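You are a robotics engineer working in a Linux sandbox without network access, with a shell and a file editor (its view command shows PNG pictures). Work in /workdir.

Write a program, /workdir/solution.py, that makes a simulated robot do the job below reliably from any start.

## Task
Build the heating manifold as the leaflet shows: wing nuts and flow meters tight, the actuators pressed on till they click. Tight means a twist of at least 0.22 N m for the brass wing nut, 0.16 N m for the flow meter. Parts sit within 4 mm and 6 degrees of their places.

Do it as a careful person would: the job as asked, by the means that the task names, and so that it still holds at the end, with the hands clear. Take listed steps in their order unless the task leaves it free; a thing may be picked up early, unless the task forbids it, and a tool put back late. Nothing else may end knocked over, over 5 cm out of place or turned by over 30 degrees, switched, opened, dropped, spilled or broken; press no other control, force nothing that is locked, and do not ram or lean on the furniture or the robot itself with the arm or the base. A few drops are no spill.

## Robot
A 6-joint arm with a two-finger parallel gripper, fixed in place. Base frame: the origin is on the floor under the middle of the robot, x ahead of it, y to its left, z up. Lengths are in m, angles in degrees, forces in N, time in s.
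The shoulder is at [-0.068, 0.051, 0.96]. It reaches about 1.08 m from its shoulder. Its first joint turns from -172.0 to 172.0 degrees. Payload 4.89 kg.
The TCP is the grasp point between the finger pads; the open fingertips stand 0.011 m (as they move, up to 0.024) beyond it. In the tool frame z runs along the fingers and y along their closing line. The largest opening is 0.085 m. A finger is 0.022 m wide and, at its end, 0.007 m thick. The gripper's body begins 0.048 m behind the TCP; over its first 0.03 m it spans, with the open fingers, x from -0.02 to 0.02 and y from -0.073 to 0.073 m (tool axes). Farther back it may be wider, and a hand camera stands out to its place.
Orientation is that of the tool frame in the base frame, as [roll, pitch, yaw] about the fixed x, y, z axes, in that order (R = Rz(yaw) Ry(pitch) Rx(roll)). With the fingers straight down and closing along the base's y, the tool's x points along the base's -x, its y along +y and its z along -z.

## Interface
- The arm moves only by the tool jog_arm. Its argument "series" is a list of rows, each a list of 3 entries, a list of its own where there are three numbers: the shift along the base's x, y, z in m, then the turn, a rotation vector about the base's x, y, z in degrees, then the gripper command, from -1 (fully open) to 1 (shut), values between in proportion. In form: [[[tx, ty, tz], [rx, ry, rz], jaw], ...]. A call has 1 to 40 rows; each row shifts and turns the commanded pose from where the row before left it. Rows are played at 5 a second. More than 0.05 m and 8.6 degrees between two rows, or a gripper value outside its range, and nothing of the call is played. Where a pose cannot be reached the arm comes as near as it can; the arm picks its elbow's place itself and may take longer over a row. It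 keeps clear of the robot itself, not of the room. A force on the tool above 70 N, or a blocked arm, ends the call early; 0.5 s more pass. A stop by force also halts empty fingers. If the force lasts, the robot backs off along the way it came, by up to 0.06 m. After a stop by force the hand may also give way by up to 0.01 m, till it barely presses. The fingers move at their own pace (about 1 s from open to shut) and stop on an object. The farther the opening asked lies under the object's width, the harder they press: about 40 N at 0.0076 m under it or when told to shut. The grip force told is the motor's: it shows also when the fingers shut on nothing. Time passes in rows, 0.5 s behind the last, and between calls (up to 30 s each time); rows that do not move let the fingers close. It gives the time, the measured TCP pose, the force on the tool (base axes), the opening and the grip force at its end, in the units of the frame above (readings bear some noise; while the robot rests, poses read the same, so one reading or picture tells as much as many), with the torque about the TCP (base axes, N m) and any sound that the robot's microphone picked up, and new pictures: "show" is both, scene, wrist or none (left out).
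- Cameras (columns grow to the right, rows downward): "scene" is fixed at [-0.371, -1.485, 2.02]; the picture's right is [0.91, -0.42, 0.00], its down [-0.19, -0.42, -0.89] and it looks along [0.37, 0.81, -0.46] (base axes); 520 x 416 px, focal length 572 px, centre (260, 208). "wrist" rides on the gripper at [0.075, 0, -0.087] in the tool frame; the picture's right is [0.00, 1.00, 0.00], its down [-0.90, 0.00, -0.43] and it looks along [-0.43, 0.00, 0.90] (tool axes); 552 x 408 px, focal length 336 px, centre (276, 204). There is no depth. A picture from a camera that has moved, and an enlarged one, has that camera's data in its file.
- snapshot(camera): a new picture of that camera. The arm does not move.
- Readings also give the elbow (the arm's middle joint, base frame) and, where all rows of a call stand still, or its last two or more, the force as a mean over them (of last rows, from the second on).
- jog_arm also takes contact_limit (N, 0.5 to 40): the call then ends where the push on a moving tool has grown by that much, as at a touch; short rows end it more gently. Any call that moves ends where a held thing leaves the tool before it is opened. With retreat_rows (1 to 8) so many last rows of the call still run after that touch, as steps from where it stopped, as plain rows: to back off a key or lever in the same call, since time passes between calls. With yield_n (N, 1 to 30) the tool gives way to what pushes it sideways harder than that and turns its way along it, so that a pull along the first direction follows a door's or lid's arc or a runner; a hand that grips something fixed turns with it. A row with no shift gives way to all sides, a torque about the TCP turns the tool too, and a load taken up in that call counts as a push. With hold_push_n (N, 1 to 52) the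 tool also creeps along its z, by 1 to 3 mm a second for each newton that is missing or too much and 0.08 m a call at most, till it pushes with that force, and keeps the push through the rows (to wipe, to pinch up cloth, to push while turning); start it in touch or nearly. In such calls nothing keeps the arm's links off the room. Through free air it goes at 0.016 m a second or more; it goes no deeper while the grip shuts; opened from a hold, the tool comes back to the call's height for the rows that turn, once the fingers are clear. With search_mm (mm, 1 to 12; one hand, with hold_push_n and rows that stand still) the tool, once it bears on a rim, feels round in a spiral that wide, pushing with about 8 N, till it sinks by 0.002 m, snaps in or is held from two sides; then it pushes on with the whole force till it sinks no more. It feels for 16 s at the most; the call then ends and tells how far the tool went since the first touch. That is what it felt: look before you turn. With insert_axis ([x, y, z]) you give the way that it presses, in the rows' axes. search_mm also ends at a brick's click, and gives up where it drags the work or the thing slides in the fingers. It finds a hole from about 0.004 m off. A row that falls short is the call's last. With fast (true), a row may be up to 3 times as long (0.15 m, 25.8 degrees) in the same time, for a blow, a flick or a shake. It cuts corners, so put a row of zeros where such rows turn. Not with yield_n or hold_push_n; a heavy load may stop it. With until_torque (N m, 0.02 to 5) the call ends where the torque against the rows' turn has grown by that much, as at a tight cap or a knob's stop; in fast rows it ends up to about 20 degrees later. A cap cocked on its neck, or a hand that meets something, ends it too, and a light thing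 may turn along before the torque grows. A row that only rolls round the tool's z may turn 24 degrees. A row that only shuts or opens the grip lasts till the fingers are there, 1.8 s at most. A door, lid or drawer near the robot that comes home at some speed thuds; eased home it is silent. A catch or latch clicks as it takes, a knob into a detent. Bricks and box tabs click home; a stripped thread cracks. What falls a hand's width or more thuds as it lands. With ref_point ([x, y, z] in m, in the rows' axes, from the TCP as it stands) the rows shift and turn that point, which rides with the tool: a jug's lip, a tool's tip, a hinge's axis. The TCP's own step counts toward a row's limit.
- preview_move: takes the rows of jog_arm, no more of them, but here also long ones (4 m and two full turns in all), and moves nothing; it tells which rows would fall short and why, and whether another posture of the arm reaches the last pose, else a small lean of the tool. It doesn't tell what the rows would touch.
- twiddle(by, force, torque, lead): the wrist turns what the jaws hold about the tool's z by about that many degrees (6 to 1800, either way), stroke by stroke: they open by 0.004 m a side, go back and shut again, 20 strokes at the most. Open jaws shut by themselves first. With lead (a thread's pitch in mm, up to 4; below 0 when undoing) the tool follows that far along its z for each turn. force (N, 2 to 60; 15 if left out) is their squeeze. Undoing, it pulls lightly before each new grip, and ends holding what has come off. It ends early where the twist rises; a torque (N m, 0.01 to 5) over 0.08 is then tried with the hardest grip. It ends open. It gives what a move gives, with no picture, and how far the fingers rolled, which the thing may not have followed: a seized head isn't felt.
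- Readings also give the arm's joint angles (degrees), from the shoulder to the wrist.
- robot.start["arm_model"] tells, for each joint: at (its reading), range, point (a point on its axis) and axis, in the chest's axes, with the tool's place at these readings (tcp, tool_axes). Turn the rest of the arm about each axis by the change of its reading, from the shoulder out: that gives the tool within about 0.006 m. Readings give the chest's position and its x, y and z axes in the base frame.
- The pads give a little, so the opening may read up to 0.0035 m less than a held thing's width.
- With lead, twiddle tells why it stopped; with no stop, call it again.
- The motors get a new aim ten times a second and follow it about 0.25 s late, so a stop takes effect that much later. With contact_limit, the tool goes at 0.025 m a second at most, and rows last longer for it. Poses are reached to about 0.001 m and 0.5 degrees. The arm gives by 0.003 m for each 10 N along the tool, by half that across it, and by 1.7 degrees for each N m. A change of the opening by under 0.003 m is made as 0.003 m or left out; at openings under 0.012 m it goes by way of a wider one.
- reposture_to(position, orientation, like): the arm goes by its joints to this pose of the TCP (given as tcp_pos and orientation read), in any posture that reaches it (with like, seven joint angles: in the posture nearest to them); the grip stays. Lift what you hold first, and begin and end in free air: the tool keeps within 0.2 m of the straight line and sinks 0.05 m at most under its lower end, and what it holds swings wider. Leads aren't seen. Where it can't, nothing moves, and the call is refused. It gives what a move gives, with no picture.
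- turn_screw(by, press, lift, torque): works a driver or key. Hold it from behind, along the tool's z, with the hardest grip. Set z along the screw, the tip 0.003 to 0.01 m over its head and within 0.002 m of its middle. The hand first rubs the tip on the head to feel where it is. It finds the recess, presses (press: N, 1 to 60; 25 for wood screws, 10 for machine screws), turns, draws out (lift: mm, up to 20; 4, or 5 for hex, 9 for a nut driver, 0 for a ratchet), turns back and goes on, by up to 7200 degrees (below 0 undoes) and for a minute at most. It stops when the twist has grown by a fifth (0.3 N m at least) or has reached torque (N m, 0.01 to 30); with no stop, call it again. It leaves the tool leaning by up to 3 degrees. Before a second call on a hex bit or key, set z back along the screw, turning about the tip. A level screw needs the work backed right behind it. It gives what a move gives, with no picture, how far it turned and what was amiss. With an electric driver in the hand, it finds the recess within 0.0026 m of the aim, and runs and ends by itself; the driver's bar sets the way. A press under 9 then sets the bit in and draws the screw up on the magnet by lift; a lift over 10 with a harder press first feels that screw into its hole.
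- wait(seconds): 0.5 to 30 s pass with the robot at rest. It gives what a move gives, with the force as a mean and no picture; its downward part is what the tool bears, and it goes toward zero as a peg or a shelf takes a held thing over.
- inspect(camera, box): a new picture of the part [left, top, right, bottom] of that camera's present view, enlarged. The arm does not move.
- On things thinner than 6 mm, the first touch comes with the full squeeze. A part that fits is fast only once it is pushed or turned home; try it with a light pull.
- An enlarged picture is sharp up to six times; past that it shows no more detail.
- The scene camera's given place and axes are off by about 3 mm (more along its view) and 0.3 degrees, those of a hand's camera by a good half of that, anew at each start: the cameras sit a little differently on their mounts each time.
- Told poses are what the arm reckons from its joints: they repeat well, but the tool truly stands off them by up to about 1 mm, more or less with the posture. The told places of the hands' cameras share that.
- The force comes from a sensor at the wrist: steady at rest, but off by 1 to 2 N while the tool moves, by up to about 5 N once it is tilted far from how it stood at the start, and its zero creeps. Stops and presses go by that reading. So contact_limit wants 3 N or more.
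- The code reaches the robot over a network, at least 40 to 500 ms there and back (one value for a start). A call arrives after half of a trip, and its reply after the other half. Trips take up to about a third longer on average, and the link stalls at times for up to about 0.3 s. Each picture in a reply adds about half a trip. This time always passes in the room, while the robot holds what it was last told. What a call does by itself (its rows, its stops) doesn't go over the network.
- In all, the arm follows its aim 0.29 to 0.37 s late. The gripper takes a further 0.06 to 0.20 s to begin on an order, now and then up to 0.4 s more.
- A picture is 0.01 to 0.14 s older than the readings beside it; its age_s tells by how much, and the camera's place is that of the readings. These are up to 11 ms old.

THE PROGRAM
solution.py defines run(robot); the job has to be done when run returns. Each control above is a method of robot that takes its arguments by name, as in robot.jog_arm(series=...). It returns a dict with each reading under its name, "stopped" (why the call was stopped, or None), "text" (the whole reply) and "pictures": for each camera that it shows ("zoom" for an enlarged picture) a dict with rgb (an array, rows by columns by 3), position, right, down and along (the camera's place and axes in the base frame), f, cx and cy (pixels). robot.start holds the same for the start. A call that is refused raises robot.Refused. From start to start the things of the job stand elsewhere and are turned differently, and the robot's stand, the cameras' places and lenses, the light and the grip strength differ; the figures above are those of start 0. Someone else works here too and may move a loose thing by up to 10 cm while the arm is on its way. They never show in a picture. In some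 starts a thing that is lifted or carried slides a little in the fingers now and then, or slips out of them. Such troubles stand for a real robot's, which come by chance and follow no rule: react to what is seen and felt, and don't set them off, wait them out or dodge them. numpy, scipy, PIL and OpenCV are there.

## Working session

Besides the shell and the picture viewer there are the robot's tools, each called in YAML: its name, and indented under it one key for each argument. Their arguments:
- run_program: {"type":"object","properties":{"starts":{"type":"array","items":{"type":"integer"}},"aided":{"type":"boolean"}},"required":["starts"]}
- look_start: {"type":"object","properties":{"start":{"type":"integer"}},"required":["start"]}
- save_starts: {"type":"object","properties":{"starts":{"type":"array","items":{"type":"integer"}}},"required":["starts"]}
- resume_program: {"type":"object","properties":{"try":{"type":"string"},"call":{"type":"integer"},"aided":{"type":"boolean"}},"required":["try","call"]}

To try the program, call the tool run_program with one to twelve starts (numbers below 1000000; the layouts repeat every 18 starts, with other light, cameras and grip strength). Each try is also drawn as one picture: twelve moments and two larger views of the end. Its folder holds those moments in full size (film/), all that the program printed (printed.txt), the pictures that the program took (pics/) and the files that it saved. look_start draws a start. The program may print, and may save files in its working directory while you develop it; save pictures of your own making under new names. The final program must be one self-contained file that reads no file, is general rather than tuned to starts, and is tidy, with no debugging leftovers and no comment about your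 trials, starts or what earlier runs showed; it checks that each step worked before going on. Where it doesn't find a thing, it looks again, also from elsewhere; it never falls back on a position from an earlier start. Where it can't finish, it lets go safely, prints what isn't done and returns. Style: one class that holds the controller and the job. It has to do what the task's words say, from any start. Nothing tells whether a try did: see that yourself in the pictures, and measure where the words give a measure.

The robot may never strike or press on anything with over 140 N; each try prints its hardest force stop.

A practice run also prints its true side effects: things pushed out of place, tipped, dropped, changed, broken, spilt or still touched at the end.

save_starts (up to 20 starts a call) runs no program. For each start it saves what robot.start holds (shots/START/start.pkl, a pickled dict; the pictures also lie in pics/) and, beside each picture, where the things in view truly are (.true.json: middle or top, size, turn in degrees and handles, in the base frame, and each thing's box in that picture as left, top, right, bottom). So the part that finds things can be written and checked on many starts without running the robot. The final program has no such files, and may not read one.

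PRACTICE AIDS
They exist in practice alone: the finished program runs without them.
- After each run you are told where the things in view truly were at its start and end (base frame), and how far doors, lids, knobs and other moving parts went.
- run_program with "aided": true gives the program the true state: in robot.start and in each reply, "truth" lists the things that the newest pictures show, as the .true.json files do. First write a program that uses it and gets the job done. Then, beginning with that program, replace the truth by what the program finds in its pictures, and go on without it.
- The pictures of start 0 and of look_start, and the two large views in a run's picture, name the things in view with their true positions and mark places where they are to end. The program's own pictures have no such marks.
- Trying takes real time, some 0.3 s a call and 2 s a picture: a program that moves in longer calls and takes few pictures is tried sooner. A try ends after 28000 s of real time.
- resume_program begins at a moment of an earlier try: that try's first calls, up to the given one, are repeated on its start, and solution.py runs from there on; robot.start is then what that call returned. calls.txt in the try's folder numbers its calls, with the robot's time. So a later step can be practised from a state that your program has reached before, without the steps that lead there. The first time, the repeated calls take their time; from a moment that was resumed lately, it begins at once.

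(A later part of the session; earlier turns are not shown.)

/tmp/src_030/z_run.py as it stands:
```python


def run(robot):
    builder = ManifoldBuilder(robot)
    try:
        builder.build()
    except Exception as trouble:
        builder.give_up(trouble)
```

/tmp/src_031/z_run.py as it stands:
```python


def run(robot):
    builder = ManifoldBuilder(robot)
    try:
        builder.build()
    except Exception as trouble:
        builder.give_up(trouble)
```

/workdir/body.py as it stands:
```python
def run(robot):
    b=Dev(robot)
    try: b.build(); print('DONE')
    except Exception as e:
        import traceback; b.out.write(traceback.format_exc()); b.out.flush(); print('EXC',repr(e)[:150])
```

```bash
cd /workdir && wc -l src/*.py && cat mk.py && ls runs | tail -20
```

```text
   140 src/a_geometry.py
   180 src/b_shapes.py
   155 src/c_vision.py
   329 src/d_search.py
   220 src/e_arm.py
   275 src/f_grips.py
   909 src/g_job.py
     8 src/z_run.py
  2216 total
# mk.py [body.py [state]] -> solution.py ; body files add dev hooks and define run(); no argument: the final file
import sys,glob,ast
s=''.join(open(f).read() for f in sorted(glob.glob('/workdir/src/[a-y]_*.py')))
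if len(sys.argv)>1:
    s+=open('/workdir/hooks.py').read()+open(sys.argv[1]).read()
    if len(sys.argv)>2:
        import base64; s+='\nSTATE=%r\n'%base64.b64encode(open(sys.argv[2],'rb').read())
else:
    s+=open('/workdir/src/z_run.py').read()
    gone={k for n in ast.walk(ast.parse(s)) if isinstance(n,ast.Expr) and isinstance(n.value,ast.Call) and getattr(n.value.func,'attr','') in('note','checkpoint') for k in range(n.lineno,n.end_lineno+1)}
    s=''.join(l for k,l in enumerate(s.splitlines(True),1) if k not in gone)
open('/workdir/solution.py','w').write(s); compile(s,'solution.py','exec')
029_start8
030_start26
030_start27
030_start29
030_start30
030_start31
030_start32
030_start33
030_start35
031_start36
031_start37
031_start38
031_start39
031_start40
031_start41
031_start42
031_start43
032_start36
033_start36
034_start36
```

```bash
cd /workdir && cat src/a_geometry.py src/b_shapes.py
```

```text
"""Builds the heating manifold of the leaflet with one arm and its wrist camera.

Every part is a set of coloured convex solids. The same shapes are fitted to the
pictures and used to plan grips that keep the hand clear of everything else.
Poses are 4 x 4 matrices in metres; the shapes are written in millimetres.
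"""
import collections
import contextlib
import functools
import itertools
from types import SimpleNamespace

import cv2
import numpy as np
from scipy.ndimage import map_coordinates, maximum_filter1d
from scipy.sparse.csgraph import shortest_path
from scipy.spatial import ConvexHull
from scipy.spatial.distance import cdist
from scipy.spatial.transform import Rotation

MM = 0.001
X, Y, Z = np.eye(3)
BENCH = 0.74


# ------------------------------------------------------------------- geometry

def unit(v):
    return v / np.linalg.norm(v, axis=-1, keepdims=True)


def spin(axis, degrees):
    return Rotation.from_rotvec(np.radians(degrees) * np.asarray(axis, float)).as_matrix()


def pose(position=(0, 0, 0), rotation=np.eye(3)):
    result = np.eye(4)
    result[:3, :3], result[:3, 3] = rotation, position
    return result


def inverse(p):
    return pose(-p[:3, :3].T @ p[:3, 3], p[:3, :3].T)


def apply(p, points):
    return np.asarray(points) @ p[:3, :3].T + p[:3, 3]


def shifted(p, shift):
    return pose(p[:3, 3] + shift, p[:3, :3])


def turn_between(a, b):
    """The rotation vector, in degrees, that takes pose a to pose b."""
    return Rotation.from_matrix(b[:3, :3] @ a[:3, :3].T).as_rotvec(degrees=True)


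def angle(a, b):
    return np.degrees(np.arccos(np.clip(unit(a) @ unit(b), -1, 1)))


def heading(v):
    return np.degrees(np.arctan2(v[1], v[0]))


def toward(degrees):
    return spin(Z, degrees) @ X


def flat(v):
    return np.asarray(v) * (1, 1, 0)


def ramp(x, low, high):
    return np.clip((x - low) / (high - low), 0, 1)


def solid(points, colour):
    """A convex solid with its face planes, and its edges with the normals beside each."""
    hull = ConvexHull(np.asarray(points, float) * MM)
    edges = []
    for i, neighbours in enumerate(hull.neighbors):
        for k, j in enumerate(neighbours):
            normals = hull.equations[[i, j], :3]
            if i < j and normals[0] @ normals[1] < 0.99999:
                edges.append([*hull.points[np.delete(hull.simplices[i], k)], *normals])
    corners = hull.points[hull.vertices]
    centre = (corners.min(0) + corners.max(0)) / 2
    return SimpleNamespace(
        colour=colour, corners=corners, edges=np.array(edges), centre=centre,
        radius=np.linalg.norm(corners - centre, axis=1).max(),
        planes=np.unique(hull.equations.round(7) + 0.0, axis=0))


def carried(solids, where):
    """The solids as they stand at a pose."""
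    turn, moved = where[:3, :3].T, []
    for s in solids:
        normals = s.planes[:, :3] @ turn
        moved.append(SimpleNamespace(
            colour=s.colour, radius=s.radius, corners=apply(where, s.corners), centre=apply(where, s.centre),
            edges=np.concatenate([apply(where, s.edges[:, :2]), s.edges[:, 2:] @ turn], axis=1),
            planes=np.c_[normals, s.planes[:, 3] - normals @ where[:3, 3]]))
    return moved


def box(xs, ys, zs, colour, bevel=0.0):
    corners = np.array(list(itertools.product(xs, ys, zs)), float)
    inward = np.sign(corners.mean(0) - corners) * bevel
    return solid(np.vstack([corners + inward * (1 - axis) for axis in np.eye(3)]), colour)


def lathe(profile, colour, sides=24, at=(0, 0, 0), axes=np.eye(3), phase=0.0):
    """A turned solid from its (radius, height) pairs."""
    turns = np.radians(phase + np.arange(sides) * 360 / sides)
    points = [(r * np.cos(t), r * np.sin(t), z) for r, z in profile for t in turns]
    return solid(np.array(points) @ axes.T + at, colour)


def rod(radius, bottom, top, colour, **how):
    return lathe([(radius, bottom), (radius, top)], colour, **how)


def first_hit(eye, rays, scene):
    """The depth at which each ray first meets the (solids, pose) pairs, and the colour there."""
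    depth, colour = np.full(len(rays), np.inf), np.full(len(rays), "", dtype="U8")
    for solids, where in scene:
        start, ways = (eye - where[:3, 3]) @ where[:3, :3], rays @ where[:3, :3]
        solids = [s for s in solids if s.colour != "glass"]
        offsets = np.array([s.centre for s in solids]) - start
        passing = (offsets @ ways.T) ** 2 > (np.sum(offsets ** 2, 1) - [s.radius ** 2 for s in solids])[:, None]
        for k in np.flatnonzero(passing.any(1)):
            near, planes = np.flatnonzero(passing[k]), solids[k].planes
            slope = planes[:, :3] @ ways[near].T + 1e-12
            reach = -(planes[:, :3] @ start + planes[:, 3])[:, None] / slope
            enter = np.where(slope < 0, reach, 0).max(0)
            hit = (enter < np.where(slope > 0, reach, np.inf).min(0)) & (enter < depth[near])
            depth[near[hit]], colour[near[hit]] = enter[hit], solids[k].colour
    return depth, colour


# --------------------------------------------------------------------- shapes

SIDES = (-1, 1)
ALONG_X = np.c_[Y, Z, X]
STUDS = (-135, 135)
PORTS = (-75, -25, 25, 75)
HOLES = (-82.5, -27.5, 27.5, 82.5)


def frame_shape():
    solids = [box((-160, 160), (-85, 85), (0, 6.5), "steel"),
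              box((-109.6, 109.6), (67.5, 82.7), (6.5, 6.8), "red"),
              box((-109.6, 109.6), (-82.7, -67.5), (6.5, 6.8), "blue")]
    for x in STUDS:
        xs = (x - 10, x + 10)
        solids += [box(xs, (-73.7, 73.7), (6.5, 34), "dark", 0.3), rod(4, 52, 88.7, "light", sides=12, at=(x, 0, 0))]
        solids += [box(xs, ys, (34, 52), "dark", 1.2) for ys in ((-73.7, -64.2), (-26, 26), (64.2, 73.7))]
    return solids


def bar_shape(colour):
    lengthwise = {"at": (0, 0, 18), "axes": ALONG_X}
    solids = [box((-148, 148), (-18, 18), (0, 36), "steel", 1.5),
              box((-117.8, -98.5), (-11.65, 11.65), (36, 36.2), colour),
              box((-191.2, -178.7), (-22.5, 22.5), (44.5, 56.5), colour, 2.5),
              rod(15, -205, -161.7, "steel", sides=12, **lengthwise),
              rod(10.3, 161.7, 171, "brass", sides=6, **lengthwise)]
    solids += [rod(22, 148 * k, 161.7 * k, "brass", sides=8, **lengthwise) for k in SIDES]
    for x in PORTS:
        solids += [rod(radius, bottom, top, "brass", sides=8, at=(x, 0, 0)) for radius, bottom, top in ((9.5, -8, 0), (6.3, -16, -8))]
        if colour == "red":
            solids += [rod(11.6, 36, 44.75, "brass", sides=6, at=(x, 0, 0), phase=30),
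                       rod(6.5, 44.75, 44.9, "bore", sides=12, at=(x, 0, 0))]
        else:
            solids.append(rod(11.1, 36, 43.4, "light", at=(x, 0, 0)))
    return solids


def clamp_shape():
    return [box((-9.7, 9.7), (-70.6, 70.6), (10, 20), "black"), rod(5, 20, 20.1, "dark", sides=16),
            *(box((-9.7, 9.7), (65 * k, 70.6 * k), (0, 10), "black") for k in SIDES)]


def nut_shape():
    wing = [(7.2, 2.5), (12, 4.2), (19.3, 14), (18.6, 20.2), (17, 22), (14.3, 22.5), (10.5, 21.4), (6.5, 11.5)]
    return [rod(8.32, 0, 11.05, "brass"),
            *(solid([(k * r, j * 1.74, z) for r, z in wing for j in SIDES], "brass") for k in SIDES)]


def meter_shape():
    return [lathe([(4.94, 0), (5.94, 1), (5.94, 8.5)], "brass", 12),
            lathe([(12.4, 8.5), (12.9, 9), (12.9, 22.8), (12.4, 23.3)], "brass", 12),
            rod(7.5, 23.3, 64, "glass", sides=12), rod(4.9, 50.3, 53.9, "pink", sides=12)]


def actuator_shape():
    return [rod(19.07, 0, 8.8, "grey"), rod(9.65, 52.7, 56, "blue"),
            lathe([(18.8, 8.8), (21.45, 11.8), (21.45, 46), (18.3, 52), (17.4, 52.7)], "white")]


def timber_shape():
    return [box((-104.6, 104.6), (-8.2, 8.2), (0, 5.5), "wood"),
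            *(box((104.6 * k, 125.6 * k), (-67.5, 67.5), (0, 20), "wood") for k in SIDES)]


def holder_shape():
    return [box((-107.7, 107.7), (-22.6, 22.6), (0, 15), "wood"),
            *(rod(6.6, 15, 15.1, "dark", sides=12, at=(x, 0, 0)) for x in HOLES)]


def leaflet_shape():
    return [solid([(x, y + k, z) for x in (-210, 210) for y, z in ((0, 0), (135, 265)) for k in (0, 3)], "white"),
            box((-210, 210), (3, 190), (0, 1), "paper")]


def carton_shape():
    return [box((-70, 70), (-50, 50), (0, 89), "card"), box((-70, 70), (-19.4, 19.4), (89, 89.2), "blue"),
            *(box((-70, 70), (50 * k, 50.2 * k), (27.5, 62.3), "blue") for k in SIDES)]


def resting(middle, tilt=0.0, axis=X):
    """How a thing rests: tilted about an axis, its point (0, 0, middle[0]) at the height middle[1]."""
    rotation = spin(axis, tilt)
    return pose((Z * middle[1] - rotation @ Z * middle[0]) * MM, rotation)


def grounded(name, where):
    """How a thing rests if it keeps the tilt that it has at a pose."""
    return pose(-Z * (KINDS[name].corners @ where[2, :3]).min(), where[:3, :3])


def as_resting(name, where):
    """Of the poses that a thing's symmetry makes the same, the one that is most like its ways of resting."""
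    twins = (where @ pose(rotation=spin(Z, a)) for a in range(0, 360, KINDS[name].symmetry or 1))
    return max(twins, key=lambda twin: sum(twin[2, :3] @ rest[2, :3] for rest in KINDS[name].rests))


def kind(solids, key, rests, count=1, symmetry=360):
    """key: the colour that gives it away. symmetry: the turn about its z that changes nothing."""
    return SimpleNamespace(solids=solids, key=key, rests=rests, count=count, symmetry=symmetry,
                           corners=np.vstack([s.corners for s in solids]))


UPRIGHT = np.eye(4)
KINDS = {
    "frame": kind(frame_shape(), "blue", [UPRIGHT]),
    "flow bar": kind(bar_shape("red"), "red", [resting((0, 20))]),
    "return bar": kind(bar_shape("blue"), "blue", [resting((0, 20))]),
    "timber": kind(timber_shape(), "wood", [UPRIGHT], symmetry=180),
    "leaflet": kind(leaflet_shape(), "white", [UPRIGHT]),
    "carton": kind(carton_shape(), "blue", [UPRIGHT], symmetry=180),
    "holder": kind(holder_shape(), "wood", [UPRIGHT], symmetry=180),
    "actuator": kind(actuator_shape(), "white", [resting((28, 21.5), 90), UPRIGHT], 4, 0),
    "clamp": kind(clamp_shape(), "black", [UPRIGHT, resting((10, 9.7), 90, Y), resting((10, 10), 180, Y)], 2, 180),
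    "ring": kind([rod(14.5, 0, 15, "red", sides=16)], "red", [UPRIGHT, resting((7.5, 14.3), 90)], 4, 0),
    "meter": kind(meter_shape(), "brass", [resting((16, 13.8), 98), UPRIGHT], 4, 0),
    "nut": kind(nut_shape(), "brass", [resting((11, 8.4), 90), UPRIGHT], 2, 180),
}


def seats(base, places, rim, rest, lean):
    """Where a kind of part belongs on its base. It meets its mate at the height rim and drops on to the height rest."""
    return SimpleNamespace(base=base, places=np.array(places) * MM, rim=rim * MM, rest=rest * MM, lean=lean)


# A lying nut may roll till a wing tip meets the bench, or tip over onto the tops of its wings.
NUT_ROLL = 20
NUT_LIES = [*(resting((11, 8.4), 90) @ pose(rotation=spin(Z, roll)) for roll in (0, -NUT_ROLL, NUT_ROLL)), resting((11, 7.2), 119)]
MOST_LEAN = 62
BARS, SMALL = ("flow bar", "return bar"), ("clamp", "nut", "meter", "ring", "actuator")

# The leaflet's steps, in their order. lean: the most degrees that the hand may lean there.
STEPS = {
    "flow bar": seats("frame", [(0, 45, 34)], 18, 0, 5),
    "return bar": seats("frame", [(0, -45, 34)], 18, 0, 5),
    "clamp": seats("frame", [(x, 0, 60) for x in STUDS], 18.7, 0, 25),
    "nut": seats("frame", [(x, 0, 80) for x in STUDS], 9, 6.2, MOST_LEAN),
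    "meter": seats("flow bar", [(x, 0, 37.2) for x in PORTS], 7.5, 4.8, MOST_LEAN),
    "ring": seats("flow bar", [(x, 0, 60.5) for x in PORTS], 40.7, 0, 35),
    "actuator": seats("return bar", [(x, 0, 36) for x in PORTS], 7.4, 1.7, MOST_LEAN),
}

# How a part may be put down to be taken anew, the handiest first: its way of resting,
# and the degrees by which it is still tipped when the fingers let it drop into that.
STOPOVERS = {
    "flow bar": ((0, 30), (0, -30), (0, 36), (0, -36), (0, 0)),
    "return bar": ((0, 30), (0, -30), (0, 36), (0, -36), (0, 0)),
    "clamp": ((0, 0), (0, 45), (0, 60), (1, 0), (2, 0)),
    "nut": ((1, 0), (1, 31), (0, 0), (0, 40)),
    "meter": ((0, 0),),
    "ring": ((0, 0), (1, 0)),
    "actuator": ((1, 0), (0, 0)),
}

# The degrees from the rim to the seat; the twist to give, in N m; where the fingertips pinch, and how wide.
THREADS = {
    "nut": SimpleNamespace(degrees=2100, twist=0.34, tips=5 * MM, width=38.3 * MM),
    "meter": SimpleNamespace(degrees=1060, twist=0.26, tips=11 * MM, width=25.4 * MM),
}


def tip_reach(opening):
    """How far the fingertips stand beyond the TCP."""
    return (11 + 57.1 * (np.sqrt(1 - (opening / MM / 114.2 - 0.103) ** 2) - 0.767)) * MM


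@functools.lru_cache(maxsize=None)
def hand_shape(opening_mm):
    """The gripper, its camera and the last arm link, in the tool frame."""
    w, tip = opening_mm / 2, tip_reach(opening_mm * MM) / MM
    finger = [[(11, w, tip), (11, w + 7, tip), (11, w, tip - 38), (11, w + 7, tip - 38)],
              [(8, w + 7, tip - 5), (8, w + 13, tip - 7), (13, w + 7, tip - 38), (13, w + 15, tip - 36)],
              [(19, w + 3, tip - 41), (19, w + 12, tip - 40), (19, w + 14, tip - 46), (19, 20, -80), (19, 8, -76)],
              [(14, w + 7, tip - 38), (14, w + 29, tip - 44), (14, w + 32, tip - 51),
               (14, 67, -66), (14, 66, -92), (14, 30, -92)]]
    solids = [solid([(i * x, k * y, z) for x, y, z in part for i in SIDES], "hand") for part in finger for k in SIDES]
    return solids + [box((-21, 21), (-42, 42), (-96, -56), "hand"), rod(40, -242, -94, "hand", sides=12),
                     box((-58, -30), (-17, 17), (-120, -78), "hand"), box((30, 96), (-17, 17), (-135, -79), "lens")]
```

```bash
cd /workdir && cat src/c_vision.py src/d_search.py
```

```text
# --------------------------------------------------------------------- vision

WOOD_HUE = np.array([1.23, 1, 0.77])


def colour_maps(rgb, bench_colour):
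    """How much each pixel looks like each material, judged against the bench top's colour."""
    image = cv2.GaussianBlur(rgb.astype(np.float32), (0, 0), 0.8)
    logs = np.log(image / (bench_colour / bench_colour[1]).astype(np.float32) + 6)
    redness, blueness = logs[..., 0] - logs[..., 1], logs[..., 2] - logs[..., 1]
    light = logs[..., 1] - np.float32(np.log(bench_colour[1] + 6))
    red, blue = ramp(redness, 0.25, 0.85), ramp(blueness - redness, 0.55, 1.15)
    glint = ramp(light, 0.35, 0.7) * ramp(-blueness, -0.12, 0.02)
    brass = np.minimum(ramp(-blueness, 0.15, 0.65) + glint, 1) * (1 - red)
    neutral = ramp(blueness - redness, 0.08, 0.32) * (1 - blue) * (1 - glint)
    shade = ramp(-light, 0.2, 0.55) * (1 - brass) * (1 - red) * (1 - blue)
    pink = ramp(redness + np.minimum(blueness, 0) + 0.25 * ramp(light, 0.1, 0.6), 0.08, 0.4)
    wood = ramp(-blueness, 0.05, 0.3) * (1 - red)
    return {"red": red, "blue": blue, "pink": pink, "brass": brass, "wood": wood, "light": light, "dark": -light,
            "grey": neutral * ramp(light, 0.95, 0.65),
            "white": neutral * ramp(light, -0.1, 1.0),
            "black": np.minimum(neutral * ramp(light, 0.55, 0.15) + shade, 1),
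            "glass": np.maximum(ramp(blueness - redness, 0.0, 0.2), pink),
            "no bench": np.max([red, blue, brass, wood, neutral, shade], axis=0)}


def project(view, points):
    x, y, z = view.pose[:3, :3].T @ (np.reshape(points, (-1, 3)) - view.pose[:3, 3]).T
    scale = view.f / np.maximum(z, 1e-3)
    return np.stack([view.centre[0] + x * scale, view.centre[1] + y * scale], -1).reshape(*np.shape(points)[:-1], 2)


def rays_of(view, pixels):
    local = (np.atleast_2d(pixels) - view.centre) / view.f
    return unit(np.c_[local, np.ones(len(local))]) @ view.pose[:3, :3].T


def on_level(view, pixels, height):
    """Where the rays of the pixels meet a horizontal plane."""
    rays, eye = rays_of(view, pixels), view.pose[:3, 3]
    return eye + rays * (height - eye[2]) / np.minimum(rays[:, 2:], -0.05)


def in_picture(view, pixels, border=0):
    return np.all((pixels > border) & (pixels < view.size - border), axis=-1)


def sample(image, pixels):
    at = (pixels - 0.5).astype(np.float32)
    return cv2.remap(image, at[..., 0], at[..., 1], cv2.INTER_LINEAR, borderMode=cv2.BORDER_REPLICATE)


def outline(view, solids, where, others=(), count=300):
    """Visible points on the colour borders of a shape, with their outward picture normals."""
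    eye = view.pose[:3, 3]
    shown = [s for s in solids if s.colour in view.maps and s.colour != "glass"]
    edges = np.vstack([s.edges for s in shown])
    colours = np.concatenate([[s.colour] * len(s.edges) for s in shown])
    facing = np.einsum("eij,ej->ei", edges[:, 2:], apply(inverse(where), eye) - edges[:, 0]) > 0
    rim = facing[:, 0] != facing[:, 1]
    ends, outward = apply(where, edges[rim, :2]), edges[rim, 2:].sum(1) @ where[:3, :3].T
    pixels = np.clip(project(view, ends), -view.size, 2 * view.size)
    marks = np.r_[0, np.cumsum(np.linalg.norm(pixels[:, 1] - pixels[:, 0], axis=1) + 1e-6)]
    steps = np.arange(1.0, marks[-1], max(2.0, marks[-1] / count))
    k = np.searchsorted(marks, steps) - 1
    along = ends[k, 1] - ends[k, 0]
    points = ends[k, 0] + along * ((steps - marks[k]) / np.diff(marks)[k])[:, None]
    across = np.cross(along, points - eye)
    across *= np.sign(np.sum(across * outward[k], axis=1, keepdims=True) + 1e-15)
    normals, pixels = unit(across @ view.pose[:3, :2]), project(view, points)
    inside = colours[rim][k]
    scene = [(solids, where), *view.hand, *others]
    depth, colour = first_hit(eye, rays_of(view, np.vstack([pixels - normals, pixels + normals])), scene)
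    (depth_in, depth_out), (colour_in, outside) = np.split(depth, 2), np.split(colour, 2)
    keep = (colour_in == inside) & (outside != inside) & (outside != "hand") & in_picture(view, pixels, 3)
    keep &= np.minimum(depth_in, depth_out) > np.linalg.norm(points - eye, axis=1) - 6 * MM
    return points[keep], pixels[keep], normals[keep], inside[keep]


def find_edges(view, pixels, normals, colours, reach):
    """How far along its normal each point's material really ends, and how clearly."""
    step = max(0.5, reach / 16)
    gap = int(round(max(1.5, 2 * step) / step))
    half = int(reach / step) + 1
    offsets = np.arange(-half - gap, half + gap + 1) * step
    profile = np.zeros((len(pixels), len(offsets)))
    for colour in set(colours):
        these = colours == colour
        profile[these] = sample(view.maps[colour], pixels[these, None] + normals[these, None] * offsets[:, None])
    drop = profile[:, :-2 * gap] - profile[:, 2 * gap:]
    offsets = offsets[gap:-gap]
    best = np.argmax(np.minimum(drop, 1) * (1 - 0.5 * (offsets / reach) ** 2), axis=1)
    strength = drop[np.arange(len(best)), best]
    peak = np.maximum(drop - 0.5 * strength[:, None], 0) + 1e-9
    peak *= np.abs(np.arange(len(offsets)) - best[:, None]) <= 2 * gap
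    return peak @ offsets / peak.sum(1), ramp(strength, 0.1, 0.4)


def edge_equations(view, solids, where, others, reach):
    """The outline's misfits in pixels, their weights, and their slopes by a twist about the origin."""
    points, pixels, normals, colours = outline(view, solids, where, others)
    if not len(points):
        return np.zeros(0), np.zeros(0), np.zeros((0, 6))
    misfit, weight = find_edges(view, pixels, normals, colours, reach)
    local = apply(inverse(view.pose), points)
    push = np.c_[normals, -np.sum(normals * local[:, :2], axis=1) / local[:, 2]] * view.f / local[:, 2:]
    push = push @ view.pose[:3, :3].T
    return misfit, weight, np.c_[push, np.cross(points, push)]


def twists(where, slides, turns):
    """Columns of one-sigma twists: slides in mm along, and turns in degrees about, vectors at a pose."""
    columns = [np.r_[np.asarray(v) * MM, 0, 0, 0] for v in slides]
    columns += [np.r_[np.cross(where[:3, 3], np.radians(w)), np.radians(w)] for w in turns]
    return np.array(columns).T


def twisted(where, twist):
    shift = twist[:3] + np.cross(twist[3:], where[:3, 3])
    return pose(where[:3, 3] + shift, Rotation.from_rotvec(twist[3:]).as_matrix() @ where[:3, :3])


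def pixels_per_mm(view, where):
    return view.f * MM / np.linalg.norm(where[:3, 3] - view.pose[:3, 3])


def solve(misfit, weight, slopes, so_far, reach):
    """A robust least-squares step in units of the prior's sigmas."""
    step = np.zeros(slopes.shape[1])
    for scale in (reach, reach / 2, reach / 4):
        w = weight / (1 + ((misfit - slopes @ step) / np.maximum(scale, 0.5)) ** 2) ** 2
        w = w / np.maximum(reach / 2, 1.0) ** 2
        step = np.linalg.solve(slopes.T @ (w[:, None] * slopes) + np.eye(len(step)),
                               slopes.T @ (w * misfit) - so_far)
    return step


def fit(views, solids, where, slides, turns, others=(), reaches=(6, 4, 2, 1, 0.5), pivot=(0, 0, 0)):
    """Moves a shape onto its edges, searching so many mm at each round. Gives pose and support."""
    so_far = np.zeros(len(slides) + len(turns))
    for reach in reaches:
        free = twists(where @ pose(pivot), slides, turns)
        spans = [max(2.5, reach * pixels_per_mm(view, where)) for view in views]
        parts = [edge_equations(view, solids, where, others, span) for view, span in zip(views, spans)]
        misfit, weight, slopes = (np.concatenate(column) for column in zip(*parts))
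        if len(misfit) < 12:
            return where, 0.0
        spans = np.repeat(spans, [len(part[0]) for part in parts])
        step = solve(misfit, weight, slopes @ free, so_far, spans)
        so_far += step
        where = twisted(where, free @ step)
    left = np.abs(misfit - slopes @ free @ step)
    return where, float(np.sum(weight * (left < np.maximum(1.0, spans / 2))) / (len(left) + 25))



def silhouette(view, scene, grow=0):
    """The pixels that the (solids, pose) pairs cover."""
    mask = np.zeros(view.size[::-1], np.uint8)
    for solids, where in scene:
        for s in solids:
            points = apply(where, s.corners)
            points = points[apply(inverse(view.pose), points)[:, 2] > 5 * MM]
            if len(points) > 2:
                cv2.fillConvexPoly(mask, cv2.convexHull(project(view, points).clip(-9999, 9999).astype(np.int32)), 1)
    return cv2.dilate(mask, np.ones((2 * grow + 1,) * 2, np.uint8)) > 0


def inner_edges(s):
    """The ends of a solid's edges, drawn in a little from its outline."""
    half = np.ptp(s.corners, axis=0) / 2
    return s.centre + (s.edges[:, :2] - s.centre) * np.maximum(0.65, 1 - 3.5 * MM / half)


@functools.lru_cache(maxsize=None)
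def colour_marks(name):
    """Points a little inside a thing's outline, for each of its telling colours."""
    solids, random, marks = KINDS[name].solids, np.random.default_rng(0), {}
    for colour in sorted({s.colour for s in solids} & TELLING):
        edges = np.vstack([inner_edges(s) for s in solids if s.colour == colour])
        lengths = np.linalg.norm(edges[:, 1] - edges[:, 0], axis=1)
        picked = edges[random.choice(len(edges), 48, p=lengths / lengths.sum())]
        marks[colour] = picked[:, 0] + (picked[:, 1] - picked[:, 0]) * random.random((48, 1))
    return marks


@functools.lru_cache(maxsize=None)
def marks_of(name, rest):
    """Points that show a resting thing's colours and, last, points round it that show the bare bench.

    Each group also tells which of its points are in sight, by the camera's elevation and bearing.
    """
    kind = KINDS[name]
    groups = [(colour, apply(kind.rests[rest], points), (colour, "")) for colour, points in colour_marks(name).items()]
    ground = apply(kind.rests[rest], kind.corners)[:, :2]
    hull = ConvexHull(np.vstack([ground + toward(a)[:2] * 7 * MM for a in range(0, 360, 45)]))
    ring = hull.points[np.r_[hull.vertices, hull.vertices[0]]]
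    run = np.r_[0, np.cumsum(np.linalg.norm(np.diff(ring, axis=0), axis=1))]
    steps = np.linspace(0, run[-1], 48, endpoint=False)
    groups.append(("no bench", np.c_[np.interp(steps, run, ring[:, 0]), np.interp(steps, run, ring[:, 1]), 0 * steps], ("",)))
    eyes = [(toward(bearing) * np.cos(up) + Z * np.sin(up)) * 0.6
            for up in np.radians((35, 55, 75)) for bearing in range(0, 360, 20)]
    scene = [(kind.solids, kind.rests[rest])]
    return [(colour, points, np.reshape([np.isin(first_hit(eye, unit(points - eye), scene)[1], shows)
                                         for eye in eyes], (3, 18, -1))) for colour, points, shows in groups]


def colour_match(views, name, rest, places, level):
    """How well the pictures' colours agree with the thing at each (x, y, yaw) row of places."""
    groups = marks_of(name, rest)
    cos, sin = np.cos(places[:, 2:]), np.sin(places[:, 2:])
    x, y, z = np.vstack([points for _, points, _ in groups]).T
    world = np.stack([places[:, :1] + cos * x - sin * y, places[:, 1:2] + sin * x + cos * y, level + z + 0 * cos], -1)
    shown, visible, facing = np.zeros((3, len(groups), len(places)))
    for view in views:
        east, north = (view.pose[:2, 3] - places[:, :2]).T
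        up = np.digitize(np.degrees(np.arctan2(view.pose[2, 3] - level, np.hypot(east, north))), (45, 65))
        bearing = np.round(np.degrees(np.arctan2(north, east) - places[:, 2]) / 20).astype(int) % 18
        for k, pixels in enumerate(np.split(project(view, world), len(groups), axis=1)):
            colour, _, in_sight = groups[k]
            free = sample(view.free, pixels) * in_sight[up, bearing]
            shown[k] += (free * sample(view.maps[colour], pixels)).sum(1)
            visible[k] += free.sum(1)
            facing[k] += in_sight.mean(2)[up, bearing] / len(views)
    share, weight = shown / (visible + 12), np.minimum(facing[:-1], 0.6) + 1e-6
    return (share[:-1] * weight).sum(0) / weight.sum(0) - 0.6 * share[-1]


def rough_poses(views, name, rest, pixels, level):
    """Tries the thing in many ways on a patch of its key colour in the first view, and narrows down on the best."""
    kind, random = KINDS[name], np.random.default_rng(0)
    period = np.radians(kind.symmetry if kind.rests[rest][2, 2] > 0.9 else 360)
    marks = next(points for colour, points, _ in marks_of(name, rest) if colour == kind.key)
    marks, yaws = marks[random.integers(len(marks), size=1200)], random.uniform(0, period, 1200)
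    spots = on_level(views[0], pixels[random.integers(len(pixels), size=1200)], level + marks[:, 2:])
    places = np.c_[(spots - Rotation.from_rotvec(yaws[:, None] * Z).apply(marks))[:, :2], yaws]
    size = np.abs(kind.corners).max()
    spread = np.array([0.06 * size + 4 * MM] * 2 + [(0.06 + 6 * MM / size) * (period > 0)])
    for rivals in (14, 10, 7, 5, 4, 3):
        scores = colour_match(views, name, rest, places, level)
        if scores.max() < (0.1 if rivals > 10 else 0.2):
            return []
        best = []
        while len(best) < rivals and scores.max() > -1:
            best.append((scores.max(), places[np.argmax(scores)]))
            apart = places - best[-1][1]
            scores[(np.cos(apart[:, 2]) > 0.94) & (np.hypot(*apart.T[:2]) < max(0.15 * size, 15 * MM))] = -1
        places = np.array([place for _, place in best])
        places = np.vstack([places, np.repeat(places, 50, axis=0) + random.normal(size=(50 * len(best), 3)) * spread])
        spread = spread * 0.65
    return [(score, pose((x, y, level), spin(Z, np.degrees(yaw))) @ kind.rests[rest])
            for score, (x, y, yaw) in best if score > 0.8 * best[0][0]]


def middle_of(name, where):
    corners = KINDS[name].corners
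    return apply(where, (corners.min(0) + corners.max(0)) / 2)


def best_views(views, spot):
    """The views that have a spot in or near their picture, those with the most central one first."""
    offsets = [np.abs((project(view, spot) - view.centre) / view.size + (0, 0.1)).max() for view in views]
    return [views[k] for k in np.argsort(offsets) if offsets[k] < 0.7]


def sighting(view, name, where, others):
    """The share of a thing at that pose that would be in sight, and how well the picture shows its colours there."""
    eye, points = view.pose[:3, 3], apply(where, np.vstack(list(colour_marks(name).values())))
    rays, pixels = unit(points - eye), project(view, points)
    depth, colours = first_hit(eye, rays, [(KINDS[name].solids, where)])
    seen = in_picture(view, pixels, 8) & (depth <= first_hit(eye, rays, [*view.hand, *others])[0])
    shown = sample(view.maps[KINDS[name].key], pixels[None])[0][seen & (colours == KINDS[name].key)]
    return seen.mean(), (shown.sum() + 2) / (len(shown) + 2)


def is_down(name, where):
    """Whether a thing at that pose lies on the bench itself."""
    return where[2, 3] - grounded(name, where)[2, 3] < BENCH + 4.5 * MM


def fit_resting(views, name, where, others, reaches=(6, 4, 2, 1, 0.5)):
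    """Fits a thing that keeps its height and tilt, in those views that have it in sight."""
    corners = apply(where, KINDS[name].corners)
    views = [view for view in views if in_picture(view, project(view, corners)).any()]
    if not views:
        return where, 0.0
    others = [(solids, at) for solids, at in others if np.linalg.norm(at[:2, 3] - where[:2, 3]) < 0.35]
    starts = [where]
    if name == "nut" and abs(where[2, 2]) < 0.6 and is_down(name, where) and pixels_per_mm(views[0], where) > 1.4:
        ground = flat(apply(where, Z * 11 * MM)) + Z * BENCH
        starts = [pose(ground, spin(Z, heading(where[:3, 2]) + 90)) @ rest for rest in NUT_LIES]
        starts = [pose(flat(start[:3, 3]) + Z * BENCH) @ grounded(name, start) for start in starts]
    fits = [fit(views, KINDS[name].solids, start, (10 * X, 10 * Y), (15 * Z,), others, reaches) for start in starts]
    return max(fits, key=lambda found: found[1] + 0.03 * (found is fits[0]))


def identify(views, names, patch, pixels, known, level):
    """The (score, name, pose) that best explains a patch in the first view. Unusual ways of resting are tried last."""
    best = (0,)
    for rest in range(3):
        for name in (name for name in names if rest < len(KINDS[name].rests)):
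            for match, where in rough_poses(views, name, rest, pixels, level):
                where, support = fit_resting(views, name, where, known)
                if silhouette(views[0], [(KINDS[name].solids, where)], 1)[patch].any():
                    score = np.sqrt(support * match) * (0.9 if rest else 1)
                    best = max(best, (score, name, where), key=lambda option: option[0])
        if best[0] > CERTAIN or best[0] < 0.1:
            break
    return best


def pierces(name, where, solids, at):
    """Whether a thing at a pose would reach well into the solids that stand at another."""
    points = apply(inverse(at) @ where, inner_points(name))
    return any(np.any(np.all(points @ s.planes[:, :3].T + s.planes[:, 3] < 0, axis=1)) for s in solids)


def overlap(a, b):
    """Whether two (name, pose) pairs would take up the same room."""
    return any(pierces(*one, KINDS[other[0]].solids, other[1]) for one, other in ((a, b), (b, a)))


@functools.lru_cache(maxsize=None)
def inner_points(name):
    ends = np.vstack([(inner_edges(s) + s.centre) / 2 for s in KINDS[name].solids])
    return np.vstack([ends[:, 0], ends.mean(1), *(s.centre for s in KINDS[name].solids)])


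def search(views, wanted, known, within, level=BENCH):
    """Explains patches of colour that no known thing accounts for, until the wanted names are surely found.

    within tells which places to consider. Gives (score, name, pose) triples, best first.
    """
    def mask_out(scene):
        for view in views:
            view.free[silhouette(view, scene, 2)] = 0

    names, found = sorted(set(wanted)), []
    key = KINDS[names[0]].key
    for view in views:
        view.free = np.pad(~silhouette(view, view.hand, 2)[1:-1, 1:-1], 1).astype(np.float32)
    mask_out(known)
    for view in views:
        strong = cv2.medianBlur(view.maps[key] * view.free, 3) > 0.4
        tried = np.zeros_like(strong)
        while sorted(name for score, name, _ in found if score > CERTAIN) != sorted(wanted):
            tried |= silhouette(view, [(KINDS[n].solids, where) for score, n, where in found if score > SURE], 3)
            count, labels, stats, _ = cv2.connectedComponentsWithStats((strong & ~tried).astype(np.uint8))
            largest = 1 + np.argmax(stats[1:, cv2.CC_STAT_AREA]) if count > 1 else 0
            if not largest or stats[largest, cv2.CC_STAT_AREA] < (25 if key in ("brass", "red") else 90):
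                break
            patch = labels == largest
            pixels = cv2.findContours(patch.astype(np.uint8), cv2.RETR_EXTERNAL, cv2.CHAIN_APPROX_NONE)[0][0][:, 0] + 0.5
            spot = on_level(view, pixels.mean(0), level)[0]
            near = [view, *(v for v in best_views(views, spot) if v is not view)][:4]
            best = identify(near, names, patch, pixels, known, level) if within(spot) else (0,)
            rivals = [other for other in found if best[0] > LIKELY and overlap(best[1:], other[1:])]
            if best[0] > LIKELY and within(best[2][:3, 3]) and all(other[0] < best[0] for other in rivals):
                found = [best, *(other for other in found if not any(other is rival for rival in rivals))]
                if best[0] > CERTAIN:
                    known = [*known, (KINDS[best[1]].solids, best[2])]
                    mask_out(known[-1:])
                if best[0] > SURE:
                    continue
            tried |= patch
    return sorted(found, key=lambda option: -option[0])


def foresee(view, known):
    """Notes in a view how far off the known things are, and where their colours can't be taken for a part's.

    Steel and shadows look black too, so black is left only where it is darker than what is round it.
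    """
    def whole(values):
        return cv2.resize(np.float32(values).reshape(pixels.shape[:2]), view.size.tolist(), interpolation=cv2.INTER_NEAREST)

    pixels = np.stack(np.meshgrid(*(np.arange(1, size, 2) for size in view.size)), -1)
    depth, colours = first_hit(view.pose[:3, 3], rays_of(view, pixels.reshape(-1, 2)), [*view.hand, *known])
    gloom = cv2.morphologyEx(view.maps["light"], cv2.MORPH_BLACKHAT, cv2.getStructuringElement(cv2.MORPH_ELLIPSE, (49, 49)))
    view.maps["black"] = np.minimum(view.maps["grey"], ramp(gloom, 0.15, 0.45))
    view.depth = whole(np.minimum(depth, 9))
    view.telling = {colour: cv2.erode(np.pad(whole(~np.isin(colours, ("hand", "white", colour, *alike)))[1:-1, 1:-1], 1), np.ones((5, 5)))
                    for colour, alike in ALIKE.items()}


def votes(views, colour, points):
    """The share of the views in which each row of points shows a colour that the known things don't account for."""
    shown = visible = 0
    for view in views:
        pixels = project(view, points)
        seen = sample(view.telling[colour], pixels)
        seen *= np.linalg.norm(points - view.pose[:3, 3], axis=-1) < sample(view.depth, pixels) + 3 * MM
        shown, visible = shown + (seen * sample(view.maps[colour], pixels)).mean(1), visible + seen.mean(1)
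    return shown / (visible + 0.5)


def shadowy(views, places, lines, frame):
    """How much clamps at these places and along these lines may be mere shadow: with black beside them, or along the bars."""
    stations = places[:, None] + lines[:, None] * np.linspace(-60, 60, 12)[:, None] * MM
    aside = 22 * MM * unit(np.cross(lines, Z))[:, None]
    along_bars = (np.abs(lines @ frame[:3, 0]) > 0.92) & (np.abs(apply(inverse(frame), places)[:, 1]) < 0.11)
    return along_bars + 0.4 * sum(votes(views, "black", stations + k * aside) for k in SIDES)


def stray_poses(views, name, known, within):
    """Tries a thing in all manner of tilts and heights on patches of its key colour, and narrows down on the best.

    The first of the known things is the frame.
    """
    kind, random, heights = KINDS[name], np.random.default_rng(0), relief(known)[2]
    marks = {colour: points[:24] for colour, points in colour_marks(name).items() if colour in ALIKE}
    seeds = []
    for view in views:
        pixels = np.argwhere(cv2.medianBlur(view.maps[kind.key] * view.telling[kind.key], 3) > 0.5)[:, ::-1] + 0.5
        if len(pixels) > 12:
            seeds.append(on_level(view, random.choice(pixels, 6000), BENCH + random.uniform(3, 130, (6000, 1)) * MM))
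    seeds = np.vstack([np.zeros((0, 3)), *(some[within(some) & (votes(views, kind.key, some[:, None]) > 0.55)] for some in seeds)])
    if len(seeds) < 5:
        return []
    turns = Rotation.random(9000, random_state=0)
    if name in LONG:
        axes, most = LONG[name]
        turns = Rotation.from_euler(axes, random.uniform(-1, 1, (9000, 3)) * most, degrees=True)
    middle, size = middle_of(name, UPRIGHT), np.abs(kind.corners).max()
    places = random.choice(seeds, 9000) - turns.apply(random.choice(marks[kind.key], 9000) - middle)
    spread = 1.0
    for rivals in (32, 24, 18, 14, 12, 10, 8):
        axes = turns.as_matrix()
        shares = {colour: votes(views, colour, places[:, None] + (points - middle) @ axes.transpose(0, 2, 1))
                  for colour, points in marks.items()}
        scores = np.average([shares[kind.key], np.mean(list(shares.values()), axis=0)], axis=0, weights=(2 * (name in SMALL), 1))
        if name == "clamp":
            scores -= shadowy(views, places, axes[:, :, 1], known[0][1])
        corners = places[:, None] + (kind.corners[::3] - middle) @ axes.transpose(0, 2, 1)
        levels = corners[..., 2] - BENCH
        gaps = levels - heights[tuple(cells_of(corners.reshape(-1, 3)).T)].reshape(levels.shape)
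        gap = np.where(gaps < -15 * MM, levels - 7 * MM, gaps).min(1)
        scores -= 20 * (np.maximum(gap - 1 * MM, 0) + np.maximum(-levels.min(1), 0))
        best = []
        while len(best) < rivals and scores.max() > 0.15:
            k = np.argmax(scores)
            best.append((scores[k], k))
            cosines = np.einsum("nij,ij->jn", axes, axes[k])
            alike = (np.abs(cosines[1]) > 0.95 if name == "clamp" else
                     (cosines[2] > 0.85) & (np.abs(cosines[0]) >= 0.85 * (kind.symmetry > 0)))
            scores[alike & (np.linalg.norm(places - places[k], axis=1) < 12 * MM)] = -1
        if not best:
            return []
        found = [(score, pose(places[k], axes[k]) @ pose(-middle)) for score, k in best]
        picks = np.repeat([k for _, k in best], 80)
        noise = random.normal(size=(2, len(picks), 3)) * spread * (np.arange(len(picks)) % 80 > 0)[:, None]
        places, turns = places[picks] + noise[0] * 4 * MM, Rotation.from_rotvec(noise[1] * min(0.35, 12 * MM / size)) * turns[picks]
        spread *= 0.7
    return [(score, way) for score, where in found for way in (rolled(where) if name == "clamp" else [where])]


def rolled(where):
    """The four ways in which a clamp may lie square along the same line."""
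    along, middle = where[:3, 1], middle_of("clamp", UPRIGHT)
    across = unit(np.cross(along, Z))
    level = pose(apply(where, middle), np.c_[across, along, np.cross(across, along)])
    return [level @ pose(rotation=spin(Y, roll)) @ pose(-middle) for roll in (0, 90, 180, 270)]


def search_strays(views, name, known, within, guesses=()):
    """Looks for a thing that may lie in any way, also on or among others. Gives the best (score, pose), guesses included."""
    best = (0, None)
    for view in views:
        foresee(view, known)
    for match, where in (*guesses, *stray_poses(views, name, known, within)):
        where, support = fit(views, KINDS[name].solids, where, 4 * np.eye(3), 12 * np.eye(3), known,
                             (5, 3, 2, 1.5, 1, 0.5), middle_of(name, UPRIGHT))
        if not any(pierces(name, where, *other) for other in known):
            best = max(best, (np.sqrt(support * match), as_resting(name, where)), key=lambda option: option[0])
    return best


CERTAIN, SURE, LIKELY = 0.65, 0.5, 0.25
TELLING = {"red", "blue", "pink", "glass", "brass", "white", "black", "wood", "grey"}
# Long things lie fairly flat: the axes and the most degrees of their roll, pitch and yaw.
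LONG = {"flow bar": ("xyz", (130, 12, 180)), "return bar": ("xyz", (130, 12, 180)), "clamp": ("yxz", (180, 35, 180))}
ALIKE = {"red": ("pink",), "pink": ("red",), "blue": (), "brass": ("wood",), "white": ("light", "paper"),
         "black": ("dark", "bore")}
```

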